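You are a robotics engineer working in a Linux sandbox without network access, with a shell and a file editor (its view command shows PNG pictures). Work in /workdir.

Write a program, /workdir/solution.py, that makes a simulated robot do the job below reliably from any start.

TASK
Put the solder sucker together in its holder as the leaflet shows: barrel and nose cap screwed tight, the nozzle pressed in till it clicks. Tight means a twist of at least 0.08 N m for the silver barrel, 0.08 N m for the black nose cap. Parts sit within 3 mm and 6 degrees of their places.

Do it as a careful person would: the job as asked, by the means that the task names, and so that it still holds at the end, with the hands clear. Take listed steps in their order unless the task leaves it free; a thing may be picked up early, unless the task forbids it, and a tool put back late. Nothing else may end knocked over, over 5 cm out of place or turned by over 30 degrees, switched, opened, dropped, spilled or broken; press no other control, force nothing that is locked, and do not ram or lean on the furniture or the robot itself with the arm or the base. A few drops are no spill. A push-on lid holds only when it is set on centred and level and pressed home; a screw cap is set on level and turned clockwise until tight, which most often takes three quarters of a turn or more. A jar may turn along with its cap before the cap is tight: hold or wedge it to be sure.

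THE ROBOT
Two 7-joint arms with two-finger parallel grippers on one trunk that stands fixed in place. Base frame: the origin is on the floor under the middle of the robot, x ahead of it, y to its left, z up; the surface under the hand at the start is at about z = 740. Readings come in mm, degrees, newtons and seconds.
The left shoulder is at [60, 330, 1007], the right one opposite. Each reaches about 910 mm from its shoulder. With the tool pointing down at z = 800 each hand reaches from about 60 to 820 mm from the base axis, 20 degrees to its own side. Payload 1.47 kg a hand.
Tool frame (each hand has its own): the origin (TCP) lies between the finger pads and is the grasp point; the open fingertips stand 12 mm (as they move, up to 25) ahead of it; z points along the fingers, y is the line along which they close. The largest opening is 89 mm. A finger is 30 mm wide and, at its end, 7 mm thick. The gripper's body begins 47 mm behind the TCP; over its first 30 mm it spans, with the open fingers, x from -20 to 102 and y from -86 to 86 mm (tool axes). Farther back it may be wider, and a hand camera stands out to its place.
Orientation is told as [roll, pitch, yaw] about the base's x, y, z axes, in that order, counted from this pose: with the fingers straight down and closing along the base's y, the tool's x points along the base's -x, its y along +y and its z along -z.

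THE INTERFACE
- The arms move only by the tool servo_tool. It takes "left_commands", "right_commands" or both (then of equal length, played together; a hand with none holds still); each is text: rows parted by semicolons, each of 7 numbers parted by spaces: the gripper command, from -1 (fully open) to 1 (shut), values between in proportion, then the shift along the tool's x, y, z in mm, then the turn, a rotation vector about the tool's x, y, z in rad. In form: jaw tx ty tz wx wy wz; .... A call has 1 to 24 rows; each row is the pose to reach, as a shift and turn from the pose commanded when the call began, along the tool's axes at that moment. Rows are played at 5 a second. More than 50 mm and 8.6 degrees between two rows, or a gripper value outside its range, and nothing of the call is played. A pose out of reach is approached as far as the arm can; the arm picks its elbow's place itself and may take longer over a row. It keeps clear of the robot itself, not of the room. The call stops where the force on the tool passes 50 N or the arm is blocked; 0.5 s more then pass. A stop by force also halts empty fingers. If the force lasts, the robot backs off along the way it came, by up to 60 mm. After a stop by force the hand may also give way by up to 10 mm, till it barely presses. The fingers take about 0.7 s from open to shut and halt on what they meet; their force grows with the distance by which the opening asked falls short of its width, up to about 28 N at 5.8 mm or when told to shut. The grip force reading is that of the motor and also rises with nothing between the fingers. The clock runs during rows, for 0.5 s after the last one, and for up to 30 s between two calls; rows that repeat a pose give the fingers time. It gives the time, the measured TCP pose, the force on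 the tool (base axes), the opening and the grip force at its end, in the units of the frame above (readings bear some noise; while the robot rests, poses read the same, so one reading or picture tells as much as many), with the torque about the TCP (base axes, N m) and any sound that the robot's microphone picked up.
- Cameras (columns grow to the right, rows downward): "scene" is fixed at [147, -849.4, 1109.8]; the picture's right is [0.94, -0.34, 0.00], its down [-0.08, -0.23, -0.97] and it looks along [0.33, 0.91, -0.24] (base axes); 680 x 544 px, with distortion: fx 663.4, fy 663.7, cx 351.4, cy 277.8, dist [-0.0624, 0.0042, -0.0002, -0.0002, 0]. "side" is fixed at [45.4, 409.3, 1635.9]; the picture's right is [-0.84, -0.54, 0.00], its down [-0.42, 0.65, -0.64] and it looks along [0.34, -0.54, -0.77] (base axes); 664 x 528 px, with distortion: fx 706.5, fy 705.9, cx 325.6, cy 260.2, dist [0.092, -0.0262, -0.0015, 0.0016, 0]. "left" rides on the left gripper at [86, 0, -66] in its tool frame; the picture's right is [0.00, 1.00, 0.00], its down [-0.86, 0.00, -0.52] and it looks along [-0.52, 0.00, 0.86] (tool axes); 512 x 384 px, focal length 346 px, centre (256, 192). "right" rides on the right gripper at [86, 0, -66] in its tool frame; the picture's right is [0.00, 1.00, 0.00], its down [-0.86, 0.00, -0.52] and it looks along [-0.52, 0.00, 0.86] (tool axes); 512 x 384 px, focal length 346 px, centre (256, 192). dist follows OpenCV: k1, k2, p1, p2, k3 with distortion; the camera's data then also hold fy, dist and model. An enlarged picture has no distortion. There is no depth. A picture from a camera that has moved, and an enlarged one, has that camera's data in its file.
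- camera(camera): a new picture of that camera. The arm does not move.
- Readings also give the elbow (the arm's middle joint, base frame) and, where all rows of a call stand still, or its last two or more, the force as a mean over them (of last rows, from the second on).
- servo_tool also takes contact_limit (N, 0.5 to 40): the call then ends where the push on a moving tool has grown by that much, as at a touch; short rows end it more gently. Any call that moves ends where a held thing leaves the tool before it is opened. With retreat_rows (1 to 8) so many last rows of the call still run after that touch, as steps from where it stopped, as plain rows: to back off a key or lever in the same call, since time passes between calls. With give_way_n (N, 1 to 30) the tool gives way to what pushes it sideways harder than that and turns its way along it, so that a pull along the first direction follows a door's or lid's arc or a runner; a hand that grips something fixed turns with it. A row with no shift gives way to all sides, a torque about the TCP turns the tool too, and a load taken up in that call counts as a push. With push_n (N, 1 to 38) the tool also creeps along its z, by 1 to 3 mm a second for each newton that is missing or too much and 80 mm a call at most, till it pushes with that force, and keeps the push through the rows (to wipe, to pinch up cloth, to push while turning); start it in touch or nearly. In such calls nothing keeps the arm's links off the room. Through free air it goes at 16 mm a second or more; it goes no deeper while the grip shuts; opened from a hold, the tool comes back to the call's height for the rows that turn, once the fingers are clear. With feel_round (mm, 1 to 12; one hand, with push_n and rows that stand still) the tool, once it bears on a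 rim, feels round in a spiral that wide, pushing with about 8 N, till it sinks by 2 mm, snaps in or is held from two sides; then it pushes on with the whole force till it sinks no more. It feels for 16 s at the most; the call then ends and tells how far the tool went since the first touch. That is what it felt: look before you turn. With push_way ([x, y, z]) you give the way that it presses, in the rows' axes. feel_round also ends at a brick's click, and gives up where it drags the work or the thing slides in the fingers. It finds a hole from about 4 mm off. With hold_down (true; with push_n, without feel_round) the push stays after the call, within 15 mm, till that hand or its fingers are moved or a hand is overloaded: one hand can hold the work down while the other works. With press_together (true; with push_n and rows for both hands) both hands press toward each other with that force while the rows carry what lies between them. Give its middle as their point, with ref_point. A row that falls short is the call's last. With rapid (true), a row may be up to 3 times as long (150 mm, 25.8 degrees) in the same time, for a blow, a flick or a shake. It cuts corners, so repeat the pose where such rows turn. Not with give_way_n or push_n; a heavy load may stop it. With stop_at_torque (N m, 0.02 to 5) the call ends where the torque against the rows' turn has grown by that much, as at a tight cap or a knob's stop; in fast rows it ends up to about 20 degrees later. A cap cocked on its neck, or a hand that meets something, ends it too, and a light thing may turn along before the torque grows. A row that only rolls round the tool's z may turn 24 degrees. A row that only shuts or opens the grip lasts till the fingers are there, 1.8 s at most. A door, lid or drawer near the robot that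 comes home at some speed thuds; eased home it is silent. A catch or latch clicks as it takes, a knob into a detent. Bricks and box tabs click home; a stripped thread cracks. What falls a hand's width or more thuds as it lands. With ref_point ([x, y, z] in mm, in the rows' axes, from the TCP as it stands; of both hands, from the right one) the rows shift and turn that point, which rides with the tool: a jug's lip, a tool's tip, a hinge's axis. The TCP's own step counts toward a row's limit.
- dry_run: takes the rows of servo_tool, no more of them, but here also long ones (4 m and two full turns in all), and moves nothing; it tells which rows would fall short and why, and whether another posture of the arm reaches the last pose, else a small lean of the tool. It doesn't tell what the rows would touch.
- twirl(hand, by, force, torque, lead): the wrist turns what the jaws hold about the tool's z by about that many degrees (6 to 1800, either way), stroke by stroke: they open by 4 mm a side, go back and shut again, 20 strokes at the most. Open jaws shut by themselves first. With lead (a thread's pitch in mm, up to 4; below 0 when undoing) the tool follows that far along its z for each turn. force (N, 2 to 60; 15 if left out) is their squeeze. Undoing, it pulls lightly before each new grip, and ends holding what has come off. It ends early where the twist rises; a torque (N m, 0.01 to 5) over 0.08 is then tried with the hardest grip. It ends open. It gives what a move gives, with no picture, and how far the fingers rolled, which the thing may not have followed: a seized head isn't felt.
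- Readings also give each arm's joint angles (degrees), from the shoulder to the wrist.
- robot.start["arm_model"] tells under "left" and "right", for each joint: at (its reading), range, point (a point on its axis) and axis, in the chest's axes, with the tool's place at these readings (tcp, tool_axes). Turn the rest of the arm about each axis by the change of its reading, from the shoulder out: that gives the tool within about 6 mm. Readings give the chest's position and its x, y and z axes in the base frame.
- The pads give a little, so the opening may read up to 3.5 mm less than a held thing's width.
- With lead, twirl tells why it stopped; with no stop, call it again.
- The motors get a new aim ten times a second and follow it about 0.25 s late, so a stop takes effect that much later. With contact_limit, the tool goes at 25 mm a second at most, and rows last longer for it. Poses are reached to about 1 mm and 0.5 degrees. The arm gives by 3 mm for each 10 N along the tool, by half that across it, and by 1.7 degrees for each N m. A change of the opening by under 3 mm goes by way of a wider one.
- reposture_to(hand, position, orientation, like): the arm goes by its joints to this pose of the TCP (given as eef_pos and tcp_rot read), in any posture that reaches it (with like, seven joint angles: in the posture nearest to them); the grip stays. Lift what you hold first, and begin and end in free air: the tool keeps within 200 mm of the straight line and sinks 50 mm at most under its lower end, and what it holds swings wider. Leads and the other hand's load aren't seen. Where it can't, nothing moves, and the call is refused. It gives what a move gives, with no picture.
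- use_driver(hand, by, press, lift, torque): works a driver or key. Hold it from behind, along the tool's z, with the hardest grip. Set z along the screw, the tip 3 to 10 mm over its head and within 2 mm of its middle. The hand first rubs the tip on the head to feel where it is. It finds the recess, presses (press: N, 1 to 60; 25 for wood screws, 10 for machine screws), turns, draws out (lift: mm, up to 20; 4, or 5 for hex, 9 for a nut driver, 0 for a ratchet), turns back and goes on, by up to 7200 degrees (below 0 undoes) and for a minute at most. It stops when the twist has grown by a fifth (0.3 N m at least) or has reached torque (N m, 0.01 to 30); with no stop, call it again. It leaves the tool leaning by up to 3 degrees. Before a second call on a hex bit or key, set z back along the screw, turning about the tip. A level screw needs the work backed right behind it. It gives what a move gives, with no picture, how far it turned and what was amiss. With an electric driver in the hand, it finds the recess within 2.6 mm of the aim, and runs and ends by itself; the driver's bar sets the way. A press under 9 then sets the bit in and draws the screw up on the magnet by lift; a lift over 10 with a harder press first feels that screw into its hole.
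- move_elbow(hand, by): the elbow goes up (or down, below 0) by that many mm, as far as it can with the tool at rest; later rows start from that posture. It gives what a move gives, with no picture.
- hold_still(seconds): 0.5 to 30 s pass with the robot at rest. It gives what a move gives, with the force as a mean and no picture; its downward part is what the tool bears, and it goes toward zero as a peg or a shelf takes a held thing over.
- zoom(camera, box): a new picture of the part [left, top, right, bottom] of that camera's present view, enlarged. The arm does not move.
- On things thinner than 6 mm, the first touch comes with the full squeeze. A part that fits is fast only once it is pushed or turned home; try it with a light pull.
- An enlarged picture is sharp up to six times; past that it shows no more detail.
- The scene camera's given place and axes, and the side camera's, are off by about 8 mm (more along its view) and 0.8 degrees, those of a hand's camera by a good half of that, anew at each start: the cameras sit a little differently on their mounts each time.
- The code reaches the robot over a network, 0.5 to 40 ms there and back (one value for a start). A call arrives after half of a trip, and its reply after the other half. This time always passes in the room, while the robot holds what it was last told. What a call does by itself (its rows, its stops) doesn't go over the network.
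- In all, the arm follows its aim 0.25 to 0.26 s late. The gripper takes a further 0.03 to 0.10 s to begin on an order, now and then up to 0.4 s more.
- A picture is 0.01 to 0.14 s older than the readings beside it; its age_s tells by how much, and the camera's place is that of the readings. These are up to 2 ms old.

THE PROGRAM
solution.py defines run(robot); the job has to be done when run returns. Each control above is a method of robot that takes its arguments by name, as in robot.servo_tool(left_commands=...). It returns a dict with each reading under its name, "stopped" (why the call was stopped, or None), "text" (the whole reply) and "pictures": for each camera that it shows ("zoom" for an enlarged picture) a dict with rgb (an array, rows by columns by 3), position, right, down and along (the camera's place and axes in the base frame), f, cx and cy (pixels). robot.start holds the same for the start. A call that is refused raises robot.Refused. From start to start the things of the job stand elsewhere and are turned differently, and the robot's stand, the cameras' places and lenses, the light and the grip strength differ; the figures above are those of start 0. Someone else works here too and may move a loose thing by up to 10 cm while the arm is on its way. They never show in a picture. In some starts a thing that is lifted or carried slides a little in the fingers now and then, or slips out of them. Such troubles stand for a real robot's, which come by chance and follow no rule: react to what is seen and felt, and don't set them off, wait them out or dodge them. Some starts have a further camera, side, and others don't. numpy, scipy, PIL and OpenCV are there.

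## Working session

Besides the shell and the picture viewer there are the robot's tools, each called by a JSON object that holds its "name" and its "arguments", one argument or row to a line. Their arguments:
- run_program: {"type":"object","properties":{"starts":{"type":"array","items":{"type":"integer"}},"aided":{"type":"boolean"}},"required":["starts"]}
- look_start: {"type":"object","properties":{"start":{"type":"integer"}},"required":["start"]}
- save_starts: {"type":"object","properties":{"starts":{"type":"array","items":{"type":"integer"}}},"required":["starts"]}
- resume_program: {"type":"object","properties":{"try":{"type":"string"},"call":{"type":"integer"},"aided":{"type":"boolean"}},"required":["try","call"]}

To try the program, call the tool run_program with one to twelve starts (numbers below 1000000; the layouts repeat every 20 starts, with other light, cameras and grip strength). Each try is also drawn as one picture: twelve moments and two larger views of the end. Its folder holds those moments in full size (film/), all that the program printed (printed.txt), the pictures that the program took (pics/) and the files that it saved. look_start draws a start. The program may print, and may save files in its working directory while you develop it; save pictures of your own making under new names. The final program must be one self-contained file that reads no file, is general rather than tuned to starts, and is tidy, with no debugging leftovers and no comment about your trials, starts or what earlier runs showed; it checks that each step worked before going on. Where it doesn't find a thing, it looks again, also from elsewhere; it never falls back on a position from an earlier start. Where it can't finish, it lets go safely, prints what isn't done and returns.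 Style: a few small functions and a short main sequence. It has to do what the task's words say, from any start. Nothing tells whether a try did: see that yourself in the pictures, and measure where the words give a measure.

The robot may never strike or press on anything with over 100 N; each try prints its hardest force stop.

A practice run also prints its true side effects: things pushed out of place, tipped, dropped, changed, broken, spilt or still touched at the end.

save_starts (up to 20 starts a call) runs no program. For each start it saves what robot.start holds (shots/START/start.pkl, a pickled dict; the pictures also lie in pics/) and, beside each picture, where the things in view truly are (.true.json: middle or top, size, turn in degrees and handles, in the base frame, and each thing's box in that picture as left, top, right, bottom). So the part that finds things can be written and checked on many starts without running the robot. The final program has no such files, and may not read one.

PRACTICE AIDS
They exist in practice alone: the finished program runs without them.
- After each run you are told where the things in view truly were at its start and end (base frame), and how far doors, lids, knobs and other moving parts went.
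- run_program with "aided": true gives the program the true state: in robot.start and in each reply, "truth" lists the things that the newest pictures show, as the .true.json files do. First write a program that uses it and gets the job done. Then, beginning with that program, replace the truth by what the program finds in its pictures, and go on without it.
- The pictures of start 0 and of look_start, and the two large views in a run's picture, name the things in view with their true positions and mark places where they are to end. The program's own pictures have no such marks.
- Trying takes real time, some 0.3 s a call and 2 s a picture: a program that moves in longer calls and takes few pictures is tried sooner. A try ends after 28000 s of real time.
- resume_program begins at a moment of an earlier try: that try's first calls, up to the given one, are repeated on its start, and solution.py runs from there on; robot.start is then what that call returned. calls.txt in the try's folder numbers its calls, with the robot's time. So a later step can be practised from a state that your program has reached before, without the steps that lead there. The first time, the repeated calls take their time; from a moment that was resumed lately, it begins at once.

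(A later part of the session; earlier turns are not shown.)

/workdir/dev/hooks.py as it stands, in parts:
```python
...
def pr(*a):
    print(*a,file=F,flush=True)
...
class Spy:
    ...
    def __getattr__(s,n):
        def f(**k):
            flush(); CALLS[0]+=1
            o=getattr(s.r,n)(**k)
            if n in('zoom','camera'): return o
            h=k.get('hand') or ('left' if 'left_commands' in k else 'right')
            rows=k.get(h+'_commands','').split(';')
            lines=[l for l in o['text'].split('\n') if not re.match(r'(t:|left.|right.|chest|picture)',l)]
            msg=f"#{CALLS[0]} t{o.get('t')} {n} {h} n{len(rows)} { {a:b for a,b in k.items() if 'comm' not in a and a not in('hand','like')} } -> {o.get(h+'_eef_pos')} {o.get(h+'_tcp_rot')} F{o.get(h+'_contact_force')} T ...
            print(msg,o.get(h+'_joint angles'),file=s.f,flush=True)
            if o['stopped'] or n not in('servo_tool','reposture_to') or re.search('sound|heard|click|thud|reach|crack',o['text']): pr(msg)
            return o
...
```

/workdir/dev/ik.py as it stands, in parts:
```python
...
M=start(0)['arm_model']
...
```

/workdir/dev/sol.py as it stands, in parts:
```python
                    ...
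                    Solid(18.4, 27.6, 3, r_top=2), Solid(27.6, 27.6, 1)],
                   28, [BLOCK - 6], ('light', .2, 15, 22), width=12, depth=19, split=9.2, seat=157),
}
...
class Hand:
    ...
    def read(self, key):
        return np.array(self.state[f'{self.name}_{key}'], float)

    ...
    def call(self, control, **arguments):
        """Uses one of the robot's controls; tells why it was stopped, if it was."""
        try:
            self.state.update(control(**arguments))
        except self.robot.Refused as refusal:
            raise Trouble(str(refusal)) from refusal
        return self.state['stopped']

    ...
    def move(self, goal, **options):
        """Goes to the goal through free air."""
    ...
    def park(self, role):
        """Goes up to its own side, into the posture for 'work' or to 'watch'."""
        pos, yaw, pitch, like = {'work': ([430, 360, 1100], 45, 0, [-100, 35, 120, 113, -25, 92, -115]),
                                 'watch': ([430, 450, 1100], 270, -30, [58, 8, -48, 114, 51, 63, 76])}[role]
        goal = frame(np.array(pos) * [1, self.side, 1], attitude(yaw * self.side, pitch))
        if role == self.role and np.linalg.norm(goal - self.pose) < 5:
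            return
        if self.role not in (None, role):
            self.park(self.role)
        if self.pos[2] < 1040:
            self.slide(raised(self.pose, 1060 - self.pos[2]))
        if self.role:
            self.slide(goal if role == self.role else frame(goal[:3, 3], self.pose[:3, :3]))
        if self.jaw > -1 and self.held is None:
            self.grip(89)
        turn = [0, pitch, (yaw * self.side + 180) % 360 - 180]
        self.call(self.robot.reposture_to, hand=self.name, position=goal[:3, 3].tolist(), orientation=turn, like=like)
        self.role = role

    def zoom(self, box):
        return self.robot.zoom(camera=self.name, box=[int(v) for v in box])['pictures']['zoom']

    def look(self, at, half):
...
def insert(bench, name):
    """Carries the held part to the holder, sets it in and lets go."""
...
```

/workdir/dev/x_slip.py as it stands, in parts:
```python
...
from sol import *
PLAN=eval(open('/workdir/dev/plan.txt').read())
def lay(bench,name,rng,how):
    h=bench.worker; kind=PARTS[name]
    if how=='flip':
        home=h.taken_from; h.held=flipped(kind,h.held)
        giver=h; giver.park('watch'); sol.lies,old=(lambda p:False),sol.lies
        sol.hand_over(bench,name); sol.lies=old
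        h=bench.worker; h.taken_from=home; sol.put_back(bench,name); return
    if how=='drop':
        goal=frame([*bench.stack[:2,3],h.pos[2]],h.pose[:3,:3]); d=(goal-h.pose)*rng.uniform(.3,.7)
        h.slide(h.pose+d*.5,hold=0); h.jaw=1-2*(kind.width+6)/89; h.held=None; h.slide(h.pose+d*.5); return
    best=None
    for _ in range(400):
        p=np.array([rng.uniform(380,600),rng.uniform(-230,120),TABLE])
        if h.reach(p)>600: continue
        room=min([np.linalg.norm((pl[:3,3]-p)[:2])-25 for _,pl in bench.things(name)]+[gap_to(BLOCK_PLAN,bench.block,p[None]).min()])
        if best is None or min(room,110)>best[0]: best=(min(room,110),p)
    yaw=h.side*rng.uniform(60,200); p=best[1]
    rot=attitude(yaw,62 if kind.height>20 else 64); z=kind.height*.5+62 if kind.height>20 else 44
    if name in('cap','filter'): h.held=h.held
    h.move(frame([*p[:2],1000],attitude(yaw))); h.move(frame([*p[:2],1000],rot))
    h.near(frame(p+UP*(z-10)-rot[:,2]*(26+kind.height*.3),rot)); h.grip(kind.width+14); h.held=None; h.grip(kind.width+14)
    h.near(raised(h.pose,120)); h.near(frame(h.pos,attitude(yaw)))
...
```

```bash
cd /workdir; sed -n '1,$p' runs/026_start2/c.txt | awk -F' ' '{n=substr($1,2)+0; if(n>=415 && n<=440) print}' | cut -c1-260; ls runs/026_start2; sed -n 410,440p runs/026_start2/calls.txt | cut -c1-260
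```

```text
#416 t743.4 servo_tool right n4 {} -> [341.0, -167.0, 886.4] [0.1, -0.1, -102.1] F[0.4, 0.7, -0.4] T[0.02, 0.02, 0.01] gap 27.4 0.0  [-88.7, 41.6, 121.4, 150.2, -40.3, 61.6, -15.4]
#417 t744.5 servo_tool right n3 {} -> [339.7, -172.9, 886.1] [-0.2, -4.3, -98.1] F[-1.0, 0.3, 1.0] T[0.01, 0.0, -0.02] gap 27.4 0.1  [-87.1, 39.0, 121.6, 148.5, -39.3, 64.8, -19.1]
#418 t749.3 servo_tool right n5 {'contact_limit': 4} -> [341.2, -170.8, 790.7] [0.1, -4.1, -97.6] F[0.2, -0.4, -0.4] T[0.02, 0.0, 0.0] gap 27.4 0.2  [-72.6, 24.0, 98.7, 153.8, -43.7, 41.5, -18.9]
#419 t751.1 servo_tool right n3 {'contact_limit': 4} -> [339.8, -173.4, 768.7] [0.0, -4.3, -97.6] F[-0.4, -0.2, 0.7] T[0.0, -0.02, 0.02] gap 27.4 0.0  [-63.5, 19.5, 88.1, 154.5, -42.9, 35.1, -19.7]
#420 t752.2 servo_tool right n3 {} -> [339.9, -173.5, 767.6] [0.0, -4.3, -97.6] F[1.1, -1.2, -0.6] T[-0.02, 0.02, -0.01] gap 27.4 0.0  [-63.0, 19.3, 87.5, 154.6, -43.0, 34.8, -19.6]
#421 t753.9 servo_tool right n4 {} -> [339.9, -173.5, 767.6] [0.0, -4.3, -97.7] F[-1.4, -0.3, -0.4] T[-0.01, -0.02, -0.03] gap 15.3 10.2  [-63.0, 19.4, 87.5, 154.6, -43.0, 34.8, -19.6]
#422 t755.4 servo_tool right n4 {} -> [339.9, -173.5, 767.6] [0.0, -4.3, -97.6] F[-0.2, 0.6, -0.3] T[-0.02, -0.01, 0.05] gap 15.3 27.1  [-63.0, 19.3, 87.5, 154.6, -43.0, 34.8, -19.6]
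#423 t757.1 servo_tool right n6 {} -> [339.9, -171.2, 795.0] [0.0, -4.3, -97.7] F[0.9, 0.8, -0.2] T[0.0, 0.03, 0.03] gap 15.3 27.7  [-74.7, 24.1, 101.2, 153.9, -42.5, 42.3, -19.5]
#424 t758.7 servo_tool right n5 {} -> [341.8, -171.4, 884.7] [0.0, -4.3, -97.7] F[-0.2, -0.7, -0.5] T[-0.01, -0.04, -0.02] gap 15.3 27.2  [-86.7, 38.4, 121.2, 148.3, -39.5, 64.2, -19.5]
#425 t760.6 servo_tool right n7 {} -> [341.0, -169.6, 1059.5] [0.0, -4.3, -97.6] F[0.7, 0.0, -1.1] T[-0.01, -0.04, 0.03] gap 15.3 28.3  [-86.9, 42.7, 138.0, 125.8, -28.6, 92.8, -22.2]
#426 t763.1 servo_tool right n10 {} -> [428.8, -361.9, 1100.3] [-0.1, -0.3, -45.5] F[0.0, 0.2, 0.0] T[0.02, 0.0, -0.01] gap 15.3 27.8  [-85.4, 64.1, 130.3, 110.5, -48.5, 113.2, -91.0]
#427 t764.2 reposture_to right n1 {'position': [430.0, -360.0, 1100.0], 'orientation': [0, 0, -45]} -> [429.9, -360.2, 1099.7] [0.1, -0.1, -44.9] F[0.5, -0.7, -0.8] T[-0.03, 0.0, -0.02] gap 15.3 27.7  [-107.3, 43.1, 129.4, 113.3, -32.1, 96.2, -108.0]
#428 t765.8 servo_tool right n5 {} -> [430.2, -450.9, 1099.3] [0.1, -0.1, -44.8] F[0.3, 0.2, -0.1] T[0.02, 0.01, 0.05] gap 15.3 27.3  [-111.1, 47.0, 124.9, 109.6, -37.5, 99.4, -117.8]
#430 t767.3 servo_tool right n5 {} -> [430.5, -358.0, 1100.7] [-0.1, 0.1, -45.3] F[0.1, -0.7, -0.8] T[0.03, 0.0, 0.03] gap 15.3 28.2  [-107.0, 42.6, 129.2, 112.9, -31.8, 96.3, -107.6]
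#431 t768.0 reposture_to right n1 {'position': [430.0, -360.0, 1100.0], 'orientation': [0, 0, -45]} -> [429.9, -359.9, 1100.4] [-0.1, 0.0, -45.3] F[0.0, 0.8, -0.6] T[-0.02, 0.01, -0.01] gap 15.3 28.1  [-107.2, 42.8, 129.3, 113.0, -31.9, 96.4, -107.7]
#432 t770.5 servo_tool right n10 {} -> [338.1, -174.8, 888.2] [0.1, -4.2, -97.4] F[-0.8, 0.8, -1.0] T[0.01, -0.02, 0.01] gap 15.3 27.8  [-111.9, 26.4, 143.8, 150.7, -22.3, 56.1, -34.0]
#433 t775.8 servo_tool right n5 {'contact_limit': 5} -> [338.8, -173.6, 780.2] [0.1, -4.2, -97.4] F[-0.1, -0.8, -0.2] T[0.01, -0.02, 0.01] gap 15.3 27.7  [-105.4, 5.0, 134.5, 157.1, -14.3, 29.6, -40.7]
#434 t777.6 servo_tool right n7 {'contact_limit': 3} -> [341.6, -172.7, 767.4] [0.1, -4.3, -97.8] F[0.5, -0.1, -0.3] T[-0.03, 0.01, -0.01] gap 14.8 28.2 stopped in row 7 (right hand): the force on the tool changed by as much as was asked; the commanded pose no
#435 t778.7 servo_tool right n3 {} -> [341.5, -172.7, 767.4] [0.1, -4.3, -97.8] F[0.5, -0.1, 0.5] T[0.0, -0.02, 0.02] gap 14.8 28.3  [-103.8, 0.7, 133.7, 156.9, -8.9, 26.4, -44.1]
#436 t780.3 servo_tool right n4 {} -> [341.5, -172.7, 767.4] [0.1, -4.3, -97.8] F[-0.3, -0.7, 0.5] T[0.0, 0.03, -0.01] gap 27.4 0.0  [-103.7, 0.7, 133.7, 156.9, -8.9, 26.4, -44.1]
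#437 t782.0 servo_tool right n6 {} -> [341.6, -172.2, 812.6] [0.1, -4.2, -97.8] F[-0.2, -0.5, 0.0] T[0.02, 0.0, -0.04] gap 27.4 0.0  [-105.6, 13.0, 134.5, 155.2, -20.7, 38.4, -35.6]
#438 t783.5 servo_tool left n5 {} -> [428.6, 359.3, 1099.5] [0.1, -30.1, -90.2] F[-0.2, -0.1, 0.5] T[0.02, -0.01, 0.01] gap 88.7 0.2  [22.6, -20.2, -37.4, 114.8, 17.3, 88.4, 76.0]
#439 t788.0 reposture_to left n1 {'position': [430.0, 360.0, 1100.0], 'orientation': [0, 0, 45]} -> [429.8, 360.4, 1100.4] [-0.1, -0.2, 44.9] F[1.6, -0.4, -0.5] T[-0.02, -0.01, 0.03] gap 88.7 0.2  [-107.4, 43.2, 129.5, 113.3, -32.2, 96.3, -107.9]
#440 t790.3 servo_tool right n9 {} -> [340.3, -173.8, 1057.7] [0.1, -4.2, -97.8] F[-0.1, -0.1, -0.4] T[0.02, -0.05, 0.01] gap 27.4 0.1  [-109.1, 34.1, 150.9, 127.7, -18.4, 86.6, -33.9]
c.txt
calls.txt
d
film
film.png
fits.pkl
o.txt
ov1.pkl
ov2.pkl
ov3.pkl
ov4.pkl
ov5.pkl
ov6.pkl
pics
printed.txt
solution.py
410 737.7 s servo_tool
411 737.7 s zoom
412 740.4 s servo_tool
413 740.4 s zoom
414 743.4 s servo_tool
415 744.5 s servo_tool
416 749.3 s servo_tool
417 751.1 s servo_tool
418 752.2 s servo_tool
419 753.9 s servo_tool
420 755.4 s servo_tool
421 757.1 s servo_tool
422 758.7 s servo_tool
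423 760.6 s servo_tool
424 763.1 s servo_tool
425 764.2 s reposture_to
426 765.8 s servo_tool
427 767.3 s servo_tool
428 768.0 s reposture_to
429 770.5 s servo_tool
430 775.8 s servo_tool
431 777.6 s servo_tool
432 778.7 s servo_tool
433 780.3 s servo_tool
434 782.0 s servo_tool
435 783.5 s servo_tool
436 788.0 s reposture_to
437 790.3 s servo_tool
438 792.8 s servo_tool
439 794.5 s servo_tool
440 795.4 s reposture_to
```

```bash
cd /workdir; grep -n "reposture" runs/026_start9/c.txt | tail -32 | cut -c1-280; python -c "
import sys; sys.path.insert(0,'dev')
from ik import *
print(M['right']['range']); print(M['left']['range'])"
```

```text
561:#788 t1420.3 reposture_to right n1 {'position': [430.0, -360.0, 1100.0], 'orientation': [0, 0, -45]} -> [430.0, -360.6, 1100.5] [-0.1, -0.1, -45.1] F[0.5, 0.2, 0.0] T[0.01, 0.01, 0.03] gap 89.0 0.0  [-107.3, 42.8, 129.3, 113.0, -32.0, 96.3, -108.0]
567:#797 t1440.9 reposture_to right n1 {'position': [430.0, -360.0, 1100.0], 'orientation': [0, 0, -45]} -> [430.1, -359.7, 1100.5] [0.3, -0.1, -44.9] F[-0.3, 0.3, 0.4] T[0.0, -0.02, 0.01] gap 89.0 0.1  [-107.6, 43.0, 129.6, 113.3, -32.0, 95.9, -108.1]
572:#804 t1453.5 reposture_to right n1 {'position': [430.0, -360.0, 1100.0], 'orientation': [0, 0, -45]} -> [430.2, -360.3, 1100.2] [0.0, 0.0, -45.0] F[0.2, 0.1, 0.8] T[0.06, 0.01, -0.02] gap 89.0 0.0  [-107.4, 42.9, 129.3, 113.1, -32.0, 96.2, -108.1]
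574:#806 t1459.7 reposture_to right n1 {'position': [430.0, -450.0, 1100.0], 'orientation': [0, -30, 90]} -> [429.8, -449.5, 1099.8] [-0.1, -30.1, 89.9] F[-0.2, -0.8, 0.7] T[-0.02, 0.02, -0.03] gap 89.0 0.1  [21.6, -10.8, -50.0, 104.9, 18.4, 95.9, 62.9]
576:#808 t1465.6 reposture_to left n1 {'position': [430.0, 360.0, 1100.0], 'orientation': [0, 0, 45]} -> [429.7, 360.1, 1099.6] [0.0, -0.1, 45.1] F[0.5, -0.4, -0.1] T[-0.03, 0.01, -0.02] gap 89.0 0.1  [-107.4, 43.0, 129.4, 113.4, -32.0, 96.2, -107.8]
581:#815 t1477.5 reposture_to left n1 {'position': [430.0, 360.0, 1100.0], 'orientation': [0, 0, 45]} -> [430.0, 360.1, 1100.0] [0.0, -0.1, 44.9] F[0.4, 0.2, -0.1] T[0.01, -0.01, -0.03] gap 88.8 0.2  [-107.5, 42.8, 129.5, 113.2, -32.0, 96.1, -108.2]
583:#817 t1483.5 reposture_to left n1 {'position': [430.0, 450.0, 1100.0], 'orientation': [0, -30, -90]} -> [429.6, 450.1, 1100.1] [-0.1, -29.9, -89.9] F[-0.3, -1.0, -1.3] T[0.01, -0.01, 0.02] gap 88.8 0.0  [22.6, -10.8, -50.9, 104.6, 18.1, 96.1, 63.1]
585:#819 t1489.9 reposture_to right n1 {'position': [430.0, -360.0, 1100.0], 'orientation': [0, 0, -45]} -> [429.8, -360.4, 1099.9] [-0.1, -0.1, -45.2] F[0.5, 0.4, 0.1] T[0.02, 0.01, -0.01] gap 89.0 0.0  [-107.3, 43.0, 129.4, 113.2, -32.1, 96.3, -107.7]
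590:#826 t1501.2 reposture_to right n1 {'position': [430.0, -360.0, 1100.0], 'orientation': [0, 0, -45]} -> [430.2, -360.1, 1100.4] [0.0, -0.2, -45.0] F[-0.2, 0.4, -0.2] T[0.01, 0.0, 0.02] gap 89.0 0.1  [-106.6, 43.6, 129.3, 113.1, -32.7, 96.7, -107.4]
596:#835 t1519.7 reposture_to right n1 {'position': [430.0, -360.0, 1100.0], 'orientation': [0, 0, -45]} -> [429.6, -360.0, 1099.8] [-0.1, 0.0, -45.1] F[-0.8, -0.2, -0.5] T[0.01, 0.01, 0.01] gap 89.0 0.1  [-107.2, 42.9, 129.3, 113.2, -32.0, 96.4, -107.8]
601:#843 t1537.3 reposture_to left n1 {'position': [430.0, 360.0, 1100.0], 'orientation': [0, 0, 45]} -> [429.6, 359.8, 1100.0] [-0.1, 0.0, 45.0] F[0.2, -0.5, -0.8] T[-0.02, 0.0, 0.02] gap 88.8 0.1  [-107.2, 43.1, 129.4, 113.2, -32.1, 96.3, -107.9]
604:#846 t1546.4 reposture_to right n1 {'position': [430.0, -360.0, 1100.0], 'orientation': [0, 0, -45]} -> [429.9, -360.5, 1100.1] [0.1, 0.0, -44.8] F[-0.3, -0.1, 1.1] T[-0.02, -0.04, 0.0] gap 89.0 0.1  [-107.3, 43.0, 129.3, 113.1, -32.0, 96.3, -108.3]
610:#876 t1558.5 reposture_to left n1 {'position': [430.0, 360.0, 1100.0], 'orientation': [0, 0, 45]} -> [430.4, 359.7, 1100.4] [-0.2, -0.1, 45.0] F[-0.2, 1.5, -0.2] T[-0.03, 0.03, -0.01] gap 88.8 0.1  [-107.4, 43.0, 129.4, 113.2, -32.0, 96.1, -107.9]
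612:#878 t1561.8 reposture_to right n1 {'position': [430.0, -360.0, 1100.0], 'orientation': [0, 0, -45]} -> [430.1, -360.4, 1100.4] [-0.1, -0.1, -44.9] F[0.6, -0.1, 0.1] T[0.01, 0.02, -0.05] gap 89.0 0.1  [-106.9, 43.2, 129.3, 113.1, -32.4, 96.5, -107.9]
614:#880 t1595.6 reposture_to left n1 {'position': [430.0, 450.0, 1100.0], 'orientation': [0, -30, -90]} -> [429.6, 450.6, 1100.0] [0.2, -30.1, -90.2] F[0.0, 0.2, -0.8] T[-0.01, -0.03, -0.01] gap 88.8 0.0  [22.3, -10.8, -50.8, 104.7, 18.4, 96.1, 62.6]
618:#886 t1605.2 reposture_to left n1 {'position': [430.0, 450.0, 1100.0], 'orientation': [0, -30, -90]} -> [429.9, 450.2, 1099.5] [-0.2, -29.9, -89.9] F[1.2, -0.7, -0.3] T[-0.01, 0.0, 0.01] gap 88.8 0.0  [21.6, -10.4, -50.2, 104.5, 18.4, 96.3, 62.7]
621:#889 t1612.1 reposture_to right n1 {'position': [430.0, -360.0, 1100.0], 'orientation': [0, 0, -45]} -> [429.5, -359.3, 1100.6] [0.0, 0.1, -45.1] F[-1.3, 0.4, 0.0] T[-0.01, -0.02, -0.02] gap 89.0 0.0  [-107.3, 42.9, 129.4, 113.1, -31.9, 96.3, -107.9]
627:#898 t1633.0 reposture_to right n1 {'position': [430.0, -360.0, 1100.0], 'orientation': [0, 0, -45]} -> [429.6, -359.7, 1100.0] [-0.1, -0.3, -44.9] F[0.7, -0.2, -0.8] T[-0.03, 0.0, 0.0] gap 89.0 0.0  [-107.4, 42.9, 129.6, 113.3, -32.1, 96.3, -108.0]
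633:#907 t1653.9 reposture_to right n1 {'position': [430.0, -360.0, 1100.0], 'orientation': [0, 0, -45]} -> [430.2, -360.4, 1100.0] [0.2, 0.0, -45.2] F[-0.2, 0.3, 0.4] T[-0.03, 0.02, 0.02] gap 89.0 0.0  [-107.4, 43.1, 129.3, 113.2, -32.1, 96.1, -107.8]
640:#917 t1678.2 reposture_to right n1 {'position': [430.0, -360.0, 1100.0], 'orientation': [0, 0, -45]} -> [429.9, -360.1, 1100.2] [0.1, -0.1, -44.9] F[-0.2, -0.9, 0.0] T[-0.01, 0.03, 0.01] gap 89.0 0.0  [-107.4, 43.0, 129.5, 113.3, -32.1, 96.2, -108.0]
645:#924 t1689.3 reposture_to right n1 {'position': [430.0, -360.0, 1100.0], 'orientation': [0, 0, -45]} -> [429.4, -359.5, 1099.7] [-0.1, 0.0, -45.1] F[-1.3, -0.2, -0.1] T[0.0, -0.02, 0.0] gap 89.0 0.1  [-107.3, 42.8, 129.4, 113.2, -31.9, 96.3, -107.8]
650:#931 t1701.9 reposture_to right n1 {'position': [430.0, -360.0, 1100.0], 'orientation': [0, 0, -45]} -> [430.1, -359.9, 1099.8] [-0.2, 0.1, -45.0] F[-1.0, -0.3, -0.8] T[-0.02, 0.01, 0.04] gap 89.0 0.1  [-107.8, 42.2, 129.3, 113.0, -31.5, 96.1, -108.5]
655:#938 t1712.4 reposture_to right n1 {'position': [430.0, -360.0, 1100.0], 'orientation': [0, 0, -45]} -> [429.8, -360.1, 1100.5] [0.0, 0.1, -45.1] F[0.4, 0.7, 0.3] T[-0.02, 0.01, -0.02] gap 89.0 0.0  [-106.6, 43.4, 129.2, 113.0, -32.4, 96.7, -107.4]
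661:#947 t1734.2 reposture_to right n1 {'position': [430.0, -360.0, 1100.0], 'orientation': [0, 0, -45]} -> [429.6, -360.3, 1099.9] [-0.2, 0.1, -45.2] F[-1.1, 0.1, -0.5] T[0.02, 0.01, 0.02] gap 89.0 0.0  [-107.3, 42.8, 129.3, 113.1, -31.9, 96.4, -107.8]
666:#954 t1745.9 reposture_to right n1 {'position': [430.0, -360.0, 1100.0], 'orientation': [0, 0, -45]} -> [430.1, -359.8, 1099.9] [-0.1, -0.2, -45.0] F[0.2, -0.1, -0.3] T[-0.02, 0.0, -0.03] gap 89.0 0.1  [-107.3, 42.9, 129.4, 113.2, -32.2, 96.3, -107.9]
670:#960 t1758.0 reposture_to left n1 {'position': [430.0, 360.0, 1100.0], 'orientation': [0, 0, 45]} -> [429.5, 360.0, 1100.6] [0.1, 0.0, 44.8] F[-0.3, -0.3, -0.3] T[-0.01, 0.01, -0.01] gap 88.8 0.0  [-107.2, 42.9, 129.4, 113.0, -32.0, 96.5, -108.1]
673:#963 t1762.6 reposture_to right n1 {'position': [430.0, -360.0, 1100.0], 'orientation': [0, 0, -45]} -> [430.3, -359.7, 1100.0] [-0.2, -0.2, -44.8] F[-0.2, -0.5, 0.3] T[0.01, 0.0, 0.04] gap 89.0 0.1  [-106.2, 43.5, 129.1, 113.0, -32.8, 96.8, -107.4]
679:#993 t1775.0 reposture_to left n1 {'position': [430.0, 360.0, 1100.0], 'orientation': [0, 0, 45]} -> [429.8, 360.0, 1100.2] [-0.2, 0.0, 44.9] F[0.2, 0.0, 0.0] T[-0.02, 0.01, -0.02] gap 88.8 0.1  [-106.7, 43.6, 129.2, 113.2, -32.4, 96.5, -107.6]
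681:#995 t1778.3 reposture_to right n1 {'position': [430.0, -360.0, 1100.0], 'orientation': [0, 0, -45]} -> [429.8, -360.1, 1099.8] [0.0, -0.1, -44.7] F[-0.8, -0.5, -0.2] T[0.02, -0.02, 0.01] gap 89.0 0.0  [-107.3, 43.0, 129.4, 113.3, -32.1, 96.2, -108.2]
683:#997 t1814.9 reposture_to left n1 {'position': [430.0, 450.0, 1100.0], 'orientation': [0, -30, -90]} -> [429.8, 450.1, 1100.0] [-0.1, -29.9, -90.0] F[-0.8, 0.1, 0.4] T[0.0, -0.02, -0.01] gap 88.8 0.0  [21.0, -10.4, -49.6, 104.5, 18.5, 96.4, 62.6]
687:#1003 t1824.4 reposture_to left n1 {'position': [430.0, 450.0, 1100.0], 'orientation': [0, -30, -90]} -> [429.7, 450.1, 1100.0] [0.1, -29.8, -89.9] F[0.2, 0.1, -0.8] T[-0.02, -0.03, 0.02] gap 88.8 0.1  [20.6, -10.6, -49.1, 104.7, 18.5, 96.0, 62.7]
690:#1006 t1831.4 reposture_to right n1 {'position': [430.0, -360.0, 1100.0], 'orientation': [0, 0, -45]} -> [429.8, -360.3, 1100.0] [0.1, -0.1, -44.8] F[-0.6, 0.4, 0.1] T[-0.01, 0.02, 0.0] gap 89.0 0.1  [-107.3, 43.1, 129.4, 113.3, -32.1, 96.2, -108.1]
[[-175.0, 175.0], [-116.0, 118.0], [-175.0, 175.0], [-3.0, 181.0], [-175.0, 175.0], [-95.0, 178.0], [-175.0, 175.0]]
[[-175.0, 175.0], [-116.0, 118.0], [-175.0, 175.0], [-3.0, 181.0], [-175.0, 175.0], [-95.0, 178.0], [-175.0, 175.0]]
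```

```bash
cd /workdir; tail -24 runs/026_start9/c.txt | cut -c1-300; for r in runs/0[12]*; do n=$(grep -c "found no way" $r/printed.txt 2>/dev/null); [ "$n" != "0" ] && echo $r $n; done; grep -n "reposture" runs/025_start0/c.txt | grep -v "gap 8[89]" | cut -c1-280;  grep -n "reposture" runs/026_start9/c.txt | grep -v "gap 8[89]" | cut -c1-280
```

```text
#962 t1761.8 servo_tool right n9 {} -> [432.7, -359.7, 1101.2] [-0.2, -0.2, -44.8] F[-0.7, 0.2, 0.3] T[0.0, -0.02, 0.02] gap 89.0 0.0  [-109.3, 40.3, 129.6, 112.7, -30.3, 95.1, -110.1]
#963 t1762.6 reposture_to right n1 {'position': [430.0, -360.0, 1100.0], 'orientation': [0, 0, -45]} -> [430.3, -359.7, 1100.0] [-0.2, -0.2, -44.8] F[-0.2, -0.5, 0.3] T[0.01, 0.0, 0.04] gap 89.0 0.1  [-106.2, 43.5, 129.1, 113.0, -32.8, 96.8, -107.4]
#964 t1765.1 servo_tool left n10 {} -> [481.6, 187.9, 1100.2] [-0.3, 28.9, -0.2] F[-0.2, 0.3, -0.4] T[0.02, 0.01, -0.02] gap 88.8 0.0  [-31.1, 42.0, 80.5, 66.4, -22.1, 123.6, -136.1]
#965 t1767.6 servo_tool right n10 {} -> [483.4, -71.2, 1101.6] [0.4, 29.0, -0.2] F[0.3, 0.4, -0.4] T[-0.02, 0.01, -0.01] gap 89.0 0.0  [-5.3, 47.3, 71.0, 48.0, -22.3, 125.6, -127.2]
#978 t1769.7 servo_tool left n6 {} -> [523.9, 190.2, 1129.4] [0.3, 3.3, -0.1] F[0.1, -0.3, -0.9] T[-0.04, 0.02, -0.01] gap 88.8 0.1  [-48.9, 31.3, 92.7, 80.7, -29.8, 102.1, -141.2]
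#979 t1771.4 servo_tool right n6 {} -> [521.5, -71.1, 1130.4] [-0.2, 3.2, 0.1] F[-0.6, 0.8, 0.3] T[0.0, 0.0, -0.02] gap 89.0 0.1  [-19.0, 32.9, 76.5, 67.6, -30.4, 104.0, -131.9]
#992 t1774.3 servo_tool left n9 {} -> [428.8, 357.6, 1099.3] [-0.2, 0.0, 45.4] F[0.2, 0.7, 0.0] T[0.0, -0.01, 0.0] gap 88.8 0.0  [-107.0, 43.5, 129.5, 113.6, -32.2, 96.2, -106.9]
#993 t1775.0 reposture_to left n1 {'position': [430.0, 360.0, 1100.0], 'orientation': [0, 0, 45]} -> [429.8, 360.0, 1100.2] [-0.2, 0.0, 44.9] F[0.2, 0.0, 0.0] T[-0.02, 0.01, -0.02] gap 88.8 0.1  [-106.7, 43.6, 129.2, 113.2, -32.4, 96.5, -107.6]
#994 t1777.5 servo_tool right n10 {} -> [432.0, -362.1, 1097.8] [0.0, -0.1, -44.7] F[0.0, -0.1, -0.3] T[-0.01, 0.0, 0.01] gap 89.0 0.1  [-105.5, 44.3, 128.4, 113.1, -33.6, 96.8, -107.3]
#995 t1778.3 reposture_to right n1 {'position': [430.0, -360.0, 1100.0], 'orientation': [0, 0, -45]} -> [429.8, -360.1, 1099.8] [0.0, -0.1, -44.7] F[-0.8, -0.5, -0.2] T[0.02, -0.02, 0.01] gap 89.0 0.0  [-107.3, 43.0, 129.4, 113.3, -32.1, 96.2, -108.2]
#996 t1809.8 servo_tool left n5 {} -> [429.7, 450.7, 1100.9] [-0.2, 0.0, 44.9] F[-0.4, 0.0, -0.4] T[0.04, 0.02, 0.03] gap 88.8 0.0  [-110.9, 47.1, 125.0, 109.4, -37.4, 99.7, -117.7]
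#997 t1814.9 reposture_to left n1 {'position': [430.0, 450.0, 1100.0], 'orientation': [0, -30, -90]} -> [429.8, 450.1, 1100.0] [-0.1, -29.9, -90.0] F[-0.8, 0.1, 0.4] T[0.0, -0.02, -0.01] gap 88.8 0.0  [21.0, -10.4, -49.6, 104.5, 18.5, 96.4, 62.6]
#998 t1817.8 servo_tool right n12 {} -> [433.5, 0.4, 993.7] [-0.1, 0.1, -0.1] F[0.1, 0.1, 0.3] T[0.02, -0.02, -0.01] gap 89.0 0.0  [-27.8, 16.4, 76.6, 106.3, -16.9, 70.8, -125.8]
#999 t1820.5 servo_tool left n11 {} -> [435.9, 131.5, 1043.3] [0.0, -33.1, -90.0] F[-0.4, -0.4, 0.1] T[-0.02, 0.03, 0.0] gap 88.8 0.1  [31.6, -19.0, -16.7, 129.6, 30.0, 62.7, 92.7]
#1002 t1823.7 servo_tool left n11 {} -> [429.6, 451.6, 1100.1] [0.1, -29.8, -89.9] F[0.5, -1.2, -0.6] T[0.0, -0.01, 0.01] gap 88.8 0.1  [20.5, -10.5, -49.3, 104.6, 18.5, 96.2, 62.5]
#1003 t1824.4 reposture_to left n1 {'position': [430.0, 450.0, 1100.0], 'orientation': [0, -30, -90]} -> [429.7, 450.1, 1100.0] [0.1, -29.8, -89.9] F[0.2, 0.1, -0.8] T[-0.02, -0.03, 0.02] gap 88.8 0.1  [20.6, -10.6, -49.1, 104.7, 18.5, 96.0, 62.7]
#1004 t1825.7 servo_tool right n4 {} -> [434.2, -2.1, 1060.4] [0.0, 0.0, 0.0] F[0.2, 0.3, 0.0] T[-0.03, 0.0, -0.03] gap 89.0 0.1  [-29.4, 13.8, 78.9, 97.0, -13.6, 80.6, -128.5]
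#1005 t1828.7 servo_tool right n12 {} -> [429.3, -359.5, 1100.9] [0.1, 0.1, -44.9] F[-0.1, 0.1, 0.5] T[0.02, -0.03, -0.02] gap 89.0 0.0  [-47.3, -25.6, 32.7, 115.0, 13.6, 87.0, -153.0]
#1006 t1831.4 reposture_to right n1 {'position': [430.0, -360.0, 1100.0], 'orientation': [0, 0, -45]} -> [429.8, -360.3, 1100.0] [0.1, -0.1, -44.8] F[-0.6, 0.4, 0.1] T[-0.01, 0.02, 0.0] gap 89.0 0.1  [-107.3, 43.1, 129.4, 113.3, -32.1, 96.2, -108.1]
#1007 t1834.7 servo_tool right n14 {} -> [432.6, 94.1, 960.0] [0.2, 0.3, -0.4] F[0.5, 0.5, -0.3] T[0.02, 0.0, 0.01] gap 89.0 0.1  [-84.7, -30.6, 120.6, 93.0, 27.8, 72.5, -148.9]
#1009 t1839.3 servo_tool right n20 {} -> [431.2, 98.4, 964.3] [0.5, -0.2, -119.6] F[-0.1, -0.5, -1.0] T[0.0, -0.03, 0.01] gap 89.0 0.0  [-75.7, -46.2, 100.4, 90.2, 45.2, 82.1, -38.9]
#1011 t1842.0 servo_tool right n11 {} -> [431.0, 95.9, 962.1] [-0.1, -0.3, 180.0] F[-0.1, 0.2, -0.2] T[-0.04, -0.04, 0.01] gap 89.0 0.0  [-74.9, -53.3, 93.5, 90.0, 53.4, 87.4, 17.2]
#1013 t1844.7 servo_tool right n5 {} -> [432.1, 95.7, 1059.5] [-0.1, -0.3, -180.0] F[0.5, 0.0, -0.5] T[-0.02, 0.01, 0.01] gap 89.0 0.1  [-80.4, -47.4, 91.6, 75.4, 48.3, 98.9, 21.5]
#1014 t1849.6 servo_tool right n22 {} -> [428.1, -360.5, 1098.5] [0.1, 0.2, -45.4] F[-0.8, 0.9, 0.0] T[-0.05, -0.03, 0.0] gap 89.0 0.1  [-37.2, -23.5, 25.3, 115.7, 10.0, 85.8, -149.2]
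runs/025_start2 4
runs/025_start9 1
runs/026_start0 2
runs/026_start2 5
runs/026_start7 5
runs/026_start9 2
99:#172 t317.5 reposture_to right n1 {'position': [430.0, -450.0, 1100.0], 'orientation': [0, -30, 90]} -> [430.3, -450.4, 1100.1] [0.2, -30.0, 89.8] F[-0.2, -0.2, -0.4] T[-0.03, -0.01, 0.0] gap 21.3 27.1  [21.5, -10.3, -50.1, 104.4, 18.6, 96.4, 62.8]
119:#192 t357.3 reposture_to left n1 {'position': [430.0, 360.0, 1100.0], 'orientation': [0, 0, 45]} -> [429.7, 360.6, 1099.9] [0.0, 0.2, 45.0] F[0.6, -0.6, -0.1] T[-0.01, -0.03, -0.01] gap 20.8 27.0  [-107.2, 43.1, 129.2, 113.1, -32.0, 96.4, -107.9]
459:#619 t1115.2 reposture_to right n1 {'position': [430.0, -360.0, 1100.0], 'orientation': [0, 0, -45]} -> [429.5, -360.0, 1099.9] [0.0, 0.2, -44.9] F[-0.7, 0.5, 0.1] T[0.01, -0.05, 0.0] gap 11.6 23.1  [-107.5, 42.8, 129.3, 113.1, -31.8, 96.2, -108.2]
462:#623 t1119.0 reposture_to right n1 {'position': [430.0, -360.0, 1100.0], 'orientation': [0, 0, -45]} -> [430.3, -359.7, 1100.4] [0.0, 0.1, -45.0] F[0.5, -0.1, -0.5] T[0.03, -0.01, -0.03] gap 11.6 22.7  [-107.0, 43.0, 129.1, 112.9, -32.0, 96.4, -107.9]
```

```bash
cd /workdir; python - <<'E'
s=open('dev/sol.py').read()
old="""        self.call(self.robot.reposture_to, hand=self.name, position=goal[:3, 3].tolist(), orientation=turn, like=like)
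        self.role = role
"""
new="""        try:
            self.call(self.robot.reposture_to, hand=self.name, position=goal[:3, 3].tolist(), orientation=turn, like=like)
        except Trouble:
            self.move(goal)
        self.role = role
"""
assert old in s
s=s.replace(old,new)
s=s.replace("width=12, depth=19, split=9.2","width=12, depth=19, split=10")
open('dev/sol.py','w').write(s)
h=open('dev/hooks.py').read()
old="            o=getattr(s.r,n)(**k)\n"
new="""            try: o=getattr(s.r,n)(**k)
            except s.Refused as e:
                print(f'#{CALLS[0]} REFUSED',n,k.get('hand'),k.get('orientation'),e,file=s.f,flush=True); pr('  REFUSED',n,k.get('hand'),k.get('orientation')); raise
"""
assert old in h
open('dev/hooks.py','w').write(h.replace(old,new))
open('dev/plan.txt','w').write("{0:dict(filter='lay',cap='flip'),2:dict(piston='lay',cap='flip'),7:dict(spring='drop',filter='drop',cap='drop'),9:dict(barrel='lay',nozzle='lay')}")
E
grep -n -A8 "SABOTAGE filter" runs/026_start9/o.txt | cut -c1-200; grep -n "fit filter" runs/026_start9/o.txt | cut -c1-200; cp dev/x_slip.py solution.py
```

```text
33:  SABOTAGE filter lay
34->> A try at the filter failed: sabotage
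35-  search filter [(0.35, 558, -108, 740), (0.13, 552, -102, 766), (0.12, 341, -272, 766), (0.12, 335, -284, 740)]
36-  search cap [(0.38, 348, 122, 766), (0.17, 342, 123, 740), (0.14, 624, -32, 766), (0.13, 558, -104, 740)]
37-  search nozzle [(0.14, 305, 118, 760), (0.09, 614, -159, 760), (0.09, 629, -15, 760), (0.09, 436, 86, 760)]
38-  search filter [(0.35, 558, -108, 740), (0.2, 559, -111, 747, 108), (0.13, 552, -102, 766), (0.11, 550, -97, 773, -84), (0.04, 434, 27, 740), (0.04, 434, 21, 766)]
39-  note filter 20 s
40-  loose {'filter': [558, -108, 740], 'cap': [348, 122, 766], 'nozzle': [305, 118, 760]}
41-  fit stack 0.37 foot [435.69  -0.35 748.63] axis [-0.2   0.08] yaw -0.8 | moved [ 0.38  0.04 -0.  ] top [ 0.38  0.04 -0.  ] pics [43]
32:;   fit filter 0.47 foot [371.42 190.09 765.53] axis [0. 0.] yaw 0.0 | moved [ 0.42 -0.41 -0.47] top [ 0.42 -0.41 -0.47] pics [41, 42]
43:;   fit filter 0.51 foot [ 558.92 -107.85  739.28] axis [0. 0.] yaw 0.0 | moved [ 0.42  0.15 -0.72] top [ 0.42  0.15 -0.72] pics [44, 45]
44:  fit filter 0.31 foot [435.     0.17 920.92] axis [-0.01 -0.02] yaw -0.0 | moved [0.18 0.32 1.15] top [0.18 0.32 1.15] pics [46, 47, 48]
```

```bash
cd /workdir; sed -i 's/rot=attitude(yaw,62 if kind.height>20 else 64); z=kind.height\*.5+62 if kind.height>20 else 44/rot=attitude(yaw,62 if kind.height>20 else 76); z=kind.height*.5+62 if kind.height>20 else 50/' dev/x_slip.py; grep -n "rot=attitude" dev/x_slip.py; cp dev/x_slip.py solution.py
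```

```text
22:    rot=attitude(yaw,62 if kind.height>20 else 76); z=kind.height*.5+62 if kind.height>20 else 50
```

{"name": "run_program", "arguments": {
  "starts": [0,2,7,9],
  "aided": true
}}

```text
start 0: the program ran to its end; ended at 1326 s after 734 calls; force stops 0; side effects: none; picture: runs/027_start0/film.png
truly, at the start (base frame, mm): blue sucker handle middle [377.0, 0.0, 789.0], turned -115.0 degrees; brass piston middle [416.0, 81.0, 783.0], turned -115.0 degrees; steel spring middle [564.0, 129.0, 760.0], turned -52.0 degrees; yellow filter middle [329.0, 5.0, 771.0], turned 112.0 degrees; silver barrel middle [546.0, 8.0, 777.0], turned -5.0 degrees; black nose cap middle [307.0, 70.0, 774.0], turned -177.0 degrees; white nozzle middle [274.0, 46.0, 774.0], turned -115.0 degrees; sucker parts block middle [347.0, 65.0, 753.0], turned -115.0 degrees; silver heat sink middle [445.0, -390.0, 750.0], turned -95.0 degrees; yellow taped transformer middle [325.0, -390.0, 754.0], turned -84.0 degrees; leaflet middle [759.0, -107.0, 873.0], turned -85.0 degrees; brown flat box left side middle [401.0, -476.0, 741.0], turned to 0.0 degrees (shut 90.0, open 0.0); brown flat box left back ear middle [493.0, -476.0, 741.0], turned to 0.0 degrees (shut 90.0, open 0.0); brown flat box left front ear middle [307.0, -476.0, 741.0], turned to -0.0 degrees (shut 90.0, open 0.0); brown flat box left lid wing middle [583.0, -486.0, 741.0], turned to 0.0 degrees (shut 90.0, open 0.0)
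truly, at the end (base frame, mm): blue sucker handle middle [434.0, -100.0, 792.0], turned -91.0 degrees; brass piston middle [435.0, -100.0, 814.0], turned -117.0 degrees; steel spring middle [435.0, -99.0, 872.0], turned -41.0 degrees; yellow filter middle [435.0, -100.0, 897.0], turned -65.0 degrees; silver barrel middle [435.0, -100.0, 866.0], turned -6.0 degrees; black nose cap middle [435.0, -100.0, 903.0], turned 179.0 degrees; white nozzle middle [435.0, -100.0, 920.0], turned -115.0 degrees; silver heat sink middle [445.0, -390.0, 750.0], turned -95.0 degrees; yellow taped transformer middle [325.0, -390.0, 754.0], turned -84.0 degrees; brown flat box left side middle [401.0, -476.0, 741.0], turned to 0.0 degrees (shut 90.0, open 0.0); brown flat box left back ear middle [493.0, -476.0, 741.0], turned to 0.0 degrees (shut 90.0, open 0.0); brown flat box left front ear middle [307.0, -476.0, 741.0], turned to -0.0 degrees (shut 90.0, open 0.0); brown flat box left lid wing middle [583.0, -486.0, 741.0], turned to 0.0 degrees (shut 90.0, open 0.0); brown flat box middle [402.0, -590.0, 741.0], turned -90.0 degrees; brown flat box back wall middle [493.0, -590.0, 741.0], turned to -0.0 degrees (shut 90.0, open 0.0); brown flat box front wall middle [310.0, -590.0, 741.0], turned to -0.0 degrees (shut 90.0, open 0.0)
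truly, parts that move: brown flat box left side turns from 90 (shut) to 0 (open) degrees: 0 at the start, 0 to 0 on the way, 0 at the end; brown flat box left back ear turns from 90 (shut) to 0 (open) degrees: 0 at the start, 0 to 0 on the way, 0 at the end; brown flat box left front ear turns from 90 (shut) to 0 (open) degrees: -0 at the start, -0 to -0 on the way, -0 at the end; brown flat box left lid wing turns from 90 (shut) to 0 (open) degrees: 0 at the start, 0 to 0 on the way, 0 at the end; brown flat box back wall turns from 90 (shut) to 0 (open) degrees: -0 at the start, -0 to -0 on the way, -0 at the end; brown flat box front wall turns from 90 (shut) to 0 (open) degrees: -0 at the start, -0 to -0 on the way, -0 at the end; brown flat box lid turns from 90 (shut) to 0 (open) degrees: -0 at the start, -0 to -0 on the way, -0 at the end
A try at the filter failed: sabotage
A try at the cap failed: sabotage

start 2: the program ran to its end; ended at 1389 s after 704 calls; force stops 0; side effects: none; picture: runs/027_start2/film.png
truly, at the start (base frame, mm): blue sucker handle middle [544.0, 71.0, 789.0], turned -89.0 degrees; brass piston middle [543.0, 161.0, 783.0], turned -89.0 degrees; steel spring middle [284.0, -37.0, 760.0], turned -157.0 degrees; yellow filter middle [429.0, 162.0, 771.0], turned -89.0 degrees; silver barrel middle [554.0, -55.0, 777.0], turned -115.0 degrees; black nose cap middle [474.0, 97.0, 774.0], turned -3.0 degrees; white nozzle middle [431.0, 66.0, 774.0], turned -89.0 degrees; silver heat sink middle [495.0, -340.0, 750.0], turned -95.0 degrees; yellow taped transformer middle [375.0, -340.0, 754.0], turned -84.0 degrees; brown flat box left side middle [451.0, -426.0, 741.0], turned to 0.0 degrees (shut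 90.0, open 0.0); brown flat box left back ear middle [543.0, -426.0, 741.0], turned to 0.0 degrees (shut 90.0, open 0.0); brown flat box left front ear middle [357.0, -426.0, 741.0], turned to -0.0 degrees (shut 90.0, open 0.0); sucker parts block middle [488.0, 116.0, 753.0], turned -89.0 degrees; brown flat box left lid wing middle [633.0, -436.0, 741.0], turned to 0.0 degrees (shut 90.0, open 0.0); brown flat box middle [452.0, -540.0, 741.0], turned -90.0 degrees; brown flat box back wall middle [543.0, -540.0, 741.0], turned to -0.0 degrees (shut 90.0, open 0.0)
truly, at the end (base frame, mm): blue sucker handle middle [483.0, -50.0, 792.0], turned -91.0 degrees; brass piston middle [284.0, -103.0, 778.0], turned 56.0 degrees; steel spring middle [284.0, -37.0, 760.0], turned -157.0 degrees; yellow filter middle [429.0, 162.0, 771.0], turned -89.0 degrees; silver barrel middle [554.0, -55.0, 777.0], turned -115.0 degrees; black nose cap middle [474.0, 97.0, 774.0], turned -3.0 degrees; white nozzle middle [431.0, 66.0, 774.0], turned -89.0 degrees; yellow taped transformer middle [375.0, -340.0, 754.0], turned -84.0 degrees; silver heat sink middle [495.0, -340.0, 750.0], turned -95.0 degrees; brown flat box left side middle [451.0, -426.0, 741.0], turned to 0.0 degrees (shut 90.0, open 0.0); brown flat box left front ear middle [357.0, -426.0, 741.0], turned to -0.0 degrees (shut 90.0, open 0.0); brown flat box left back ear middle [543.0, -426.0, 741.0], turned to 0.0 degrees (shut 90.0, open 0.0); brown flat box middle [452.0, -540.0, 741.0], turned -90.0 degrees; brown flat box front wall middle [360.0, -540.0, 741.0], turned to -0.0 degrees (shut 90.0, open 0.0); brown flat box wall top middle [334.0, -540.0, 741.0], turned to -0.0 degrees (shut 90.0, open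 0.0); brown flat box back wall middle [543.0, -540.0, 741.0], turned to -0.0 degrees (shut 90.0, open 0.0)
truly, parts that move: brown flat box left side turns from 90 (shut) to 0 (open) degrees: 0 at the start, 0 to 0 on the way, 0 at the end; brown flat box left back ear turns from 90 (shut) to 0 (open) degrees: 0 at the start, 0 to 0 on the way, 0 at the end; brown flat box left front ear turns from 90 (shut) to 0 (open) degrees: -0 at the start, -0 to -0 on the way, -0 at the end; brown flat box left lid wing turns from 90 (shut) to 0 (open) degrees: 0 at the start, 0 to 0 on the way, 0 at the end; brown flat box back wall turns from 90 (shut) to 0 (open) degrees: -0 at the start, -0 to -0 on the way, -0 at the end; brown flat box front wall turns from 90 (shut) to 0 (open) degrees: -0 at the start, -0 to -0 on the way, -0 at the end; brown flat box wall top turns from 90 (shut) to 0 (open) degrees: -0 at the start, -0 to -0 on the way, -0 at the end; brown flat box inner wall turns from 90 (shut) to 0 (open) degrees: 0 at the start, 0 to 0 on the way, 0 at the end
A try at the piston failed: sabotage
A try at the piston failed: the fingers have met something
A try at the piston failed: the fingers have met something
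A try at the piston failed: the fingers have met something
Not put in: piston, barrel, spring, filter, cap, nozzle; the piston could not be put in

start 7: the program ran to its end; ended at 1272 s after 753 calls; force stops 0; side effects: pu cup on the floor; picture: runs/027_start7/film.png
truly, at the start (base frame, mm): blue sucker handle middle [600.0, -71.0, 789.0], turned -94.0 degrees; brass piston middle [608.0, 19.0, 783.0], turned -94.0 degrees; steel spring middle [612.0, -187.0, 760.0], turned -61.0 degrees; yellow filter middle [503.0, 5.0, 771.0], turned 161.0 degrees; silver barrel middle [355.0, -174.0, 777.0], turned 27.0 degrees; black nose cap middle [546.0, 19.0, 774.0], turned 74.0 degrees; white nozzle middle [488.0, -65.0, 774.0], turned -94.0 degrees; yellow taped transformer middle [375.0, -490.0, 754.0], turned -84.0 degrees; sucker parts block middle [549.0, -21.0, 753.0], turned -94.0 degrees; silver heat sink middle [495.0, -490.0, 750.0], turned -95.0 degrees; brown flat box left front ear middle [357.0, -576.0, 741.0], turned to -0.0 degrees (shut 90.0, open 0.0)
truly, at the end (base frame, mm): blue sucker handle middle [484.0, -200.0, 792.0], turned -92.0 degrees; brass piston middle [485.0, -200.0, 814.0], turned -102.0 degrees; steel spring middle [485.0, -199.0, 872.0], turned -7.0 degrees; yellow filter middle [478.0, 305.0, 7.0], turned 69.0 degrees; silver barrel middle [485.0, -200.0, 866.0], turned 17.0 degrees; black nose cap middle [546.0, 19.0, 774.0], turned 74.0 degrees; white nozzle middle [489.0, -66.0, 774.0], turned -90.0 degrees; yellow taped transformer middle [375.0, -490.0, 754.0], turned -84.0 degrees; silver heat sink middle [495.0, -490.0, 750.0], turned -95.0 degrees; brown flat box left side middle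 [452.0, -576.0, 741.0], turned to 0.0 degrees (shut 90.0, open 0.0); brown flat box left front ear middle [357.0, -576.0, 741.0], turned to -0.0 degrees (shut 90.0, open 0.0); brown flat box left back ear middle [543.0, -576.0, 741.0], turned to 0.0 degrees (shut 90.0, open 0.0)
truly, parts that move: brown flat box left front ear turns from 90 (shut) to 0 (open) degrees: -0 at the start, -0 to -0 on the way, -0 at the end; brown flat box left side turns from 90 (shut) to 0 (open) degrees: 0 at the start, 0 to 0 on the way, 0 at the end; brown flat box left back ear turns from 90 (shut) to 0 (open) degrees: 0 at the start, 0 to 0 on the way, 0 at the end; brown flat box left lid wing turns from 90 (shut) to 0 (open) degrees: 0 at the start, 0 to 0 on the way, 0 at the end
A try at the spring failed: sabotage
A try at the filter failed: sabotage
A try at the filter failed: the filter was not found
A try at the filter failed: the filter was not found
A try at the filter failed: the filter was not found
A try at the filter failed: the filter was not found
Not put in: filter, cap, nozzle; the filter could not be put in

start 9: the program ran to its end; ended at 930 s after 548 calls; force stops 0; side effects: none; picture: runs/027_start9/film.png
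truly, at the start (base frame, mm): blue sucker handle middle [418.0, 108.0, 789.0], turned -97.0 degrees; brass piston middle [429.0, 198.0, 783.0], turned -97.0 degrees; steel spring middle [496.0, -53.0, 760.0], turned -1.0 degrees; yellow filter middle [371.0, 191.0, 771.0], turned 166.0 degrees; silver barrel middle [501.0, 145.0, 777.0], turned 6.0 degrees; black nose cap middle [348.0, 123.0, 774.0], turned 110.0 degrees; white nozzle middle [306.0, 119.0, 774.0], turned -97.0 degrees; sucker parts block middle [369.0, 160.0, 753.0], turned -97.0 degrees; yellow taped transformer middle [325.0, -290.0, 754.0], turned -84.0 degrees; silver heat sink middle [445.0, -290.0, 750.0], turned -95.0 degrees; leaflet middle [709.0, 45.0, 873.0], turned -89.0 degrees
truly, at the end (base frame, mm): blue sucker handle middle [433.0, 0.0, 792.0], turned -91.0 degrees; brass piston middle [435.0, 0.0, 814.0], turned -100.0 degrees; steel spring middle [496.0, -53.0, 760.0], turned -1.0 degrees; yellow filter middle [371.0, 191.0, 771.0], turned 166.0 degrees; silver barrel middle [483.0, -245.0, 750.0], turned 1.0 degrees; black nose cap middle [348.0, 123.0, 774.0], turned 110.0 degrees; white nozzle middle [306.0, 119.0, 774.0], turned -97.0 degrees; silver heat sink middle [448.0, -291.0, 750.0], turned -95.0 degrees; brown flat box left side middle [401.0, -376.0, 741.0], turned to 0.0 degrees (shut 90.0, open 0.0); brown flat box left back ear middle [492.0, -376.0, 741.0], turned to 0.0 degrees (shut 90.0, open 0.0); yellow taped transformer middle [325.0, -290.0, 754.0], turned -84.0 degrees; brown flat box left front ear middle [307.0, -376.0, 741.0], turned to -0.0 degrees (shut 90.0, open 0.0); brown flat box middle [401.0, -490.0, 741.0], turned -90.0 degrees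; brown flat box back wall middle [493.0, -490.0, 741.0], turned to -0.0 degrees (shut 90.0, open 0.0); brown flat box left lid wing middle [582.0, -386.0, 741.0], turned to 0.0 degrees (shut 90.0, open 0.0); brown flat box front wall middle [310.0, -490.0, 741.0], turned to -0.0 degrees (shut 90.0, open 0.0)
truly, parts that move: brown flat box left side turns from 90 (shut) to 0 (open) degrees: 0 at the start, 0 to 0 on the way, 0 at the end; brown flat box left back ear turns from 90 (shut) to 0 (open) degrees: 0 at the start, 0 to 0 on the way, 0 at the end; brown flat box left front ear turns from 90 (shut) to 0 (open) degrees: -0 at the start, -0 to -0 on the way, -0 at the end; brown flat box back wall turns from 90 (shut) to 0 (open) degrees: -0 at the start, -0 to -0 on the way, -0 at the end; brown flat box left lid wing turns from 90 (shut) to 0 (open) degrees: 0 at the start, 0 to 0 on the way, 0 at the end; brown flat box front wall turns from 90 (shut) to 0 (open) degrees: -0 at the start, -0 to -0 on the way, -0 at the end; brown flat box lid turns from 90 (shut) to 0 (open) degrees: -0 at the start, -0 to -0 on the way, -0 at the end
A try at the barrel failed: sabotage
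Not put in: barrel, spring, filter, cap, nozzle; the barrel could not be put in
```

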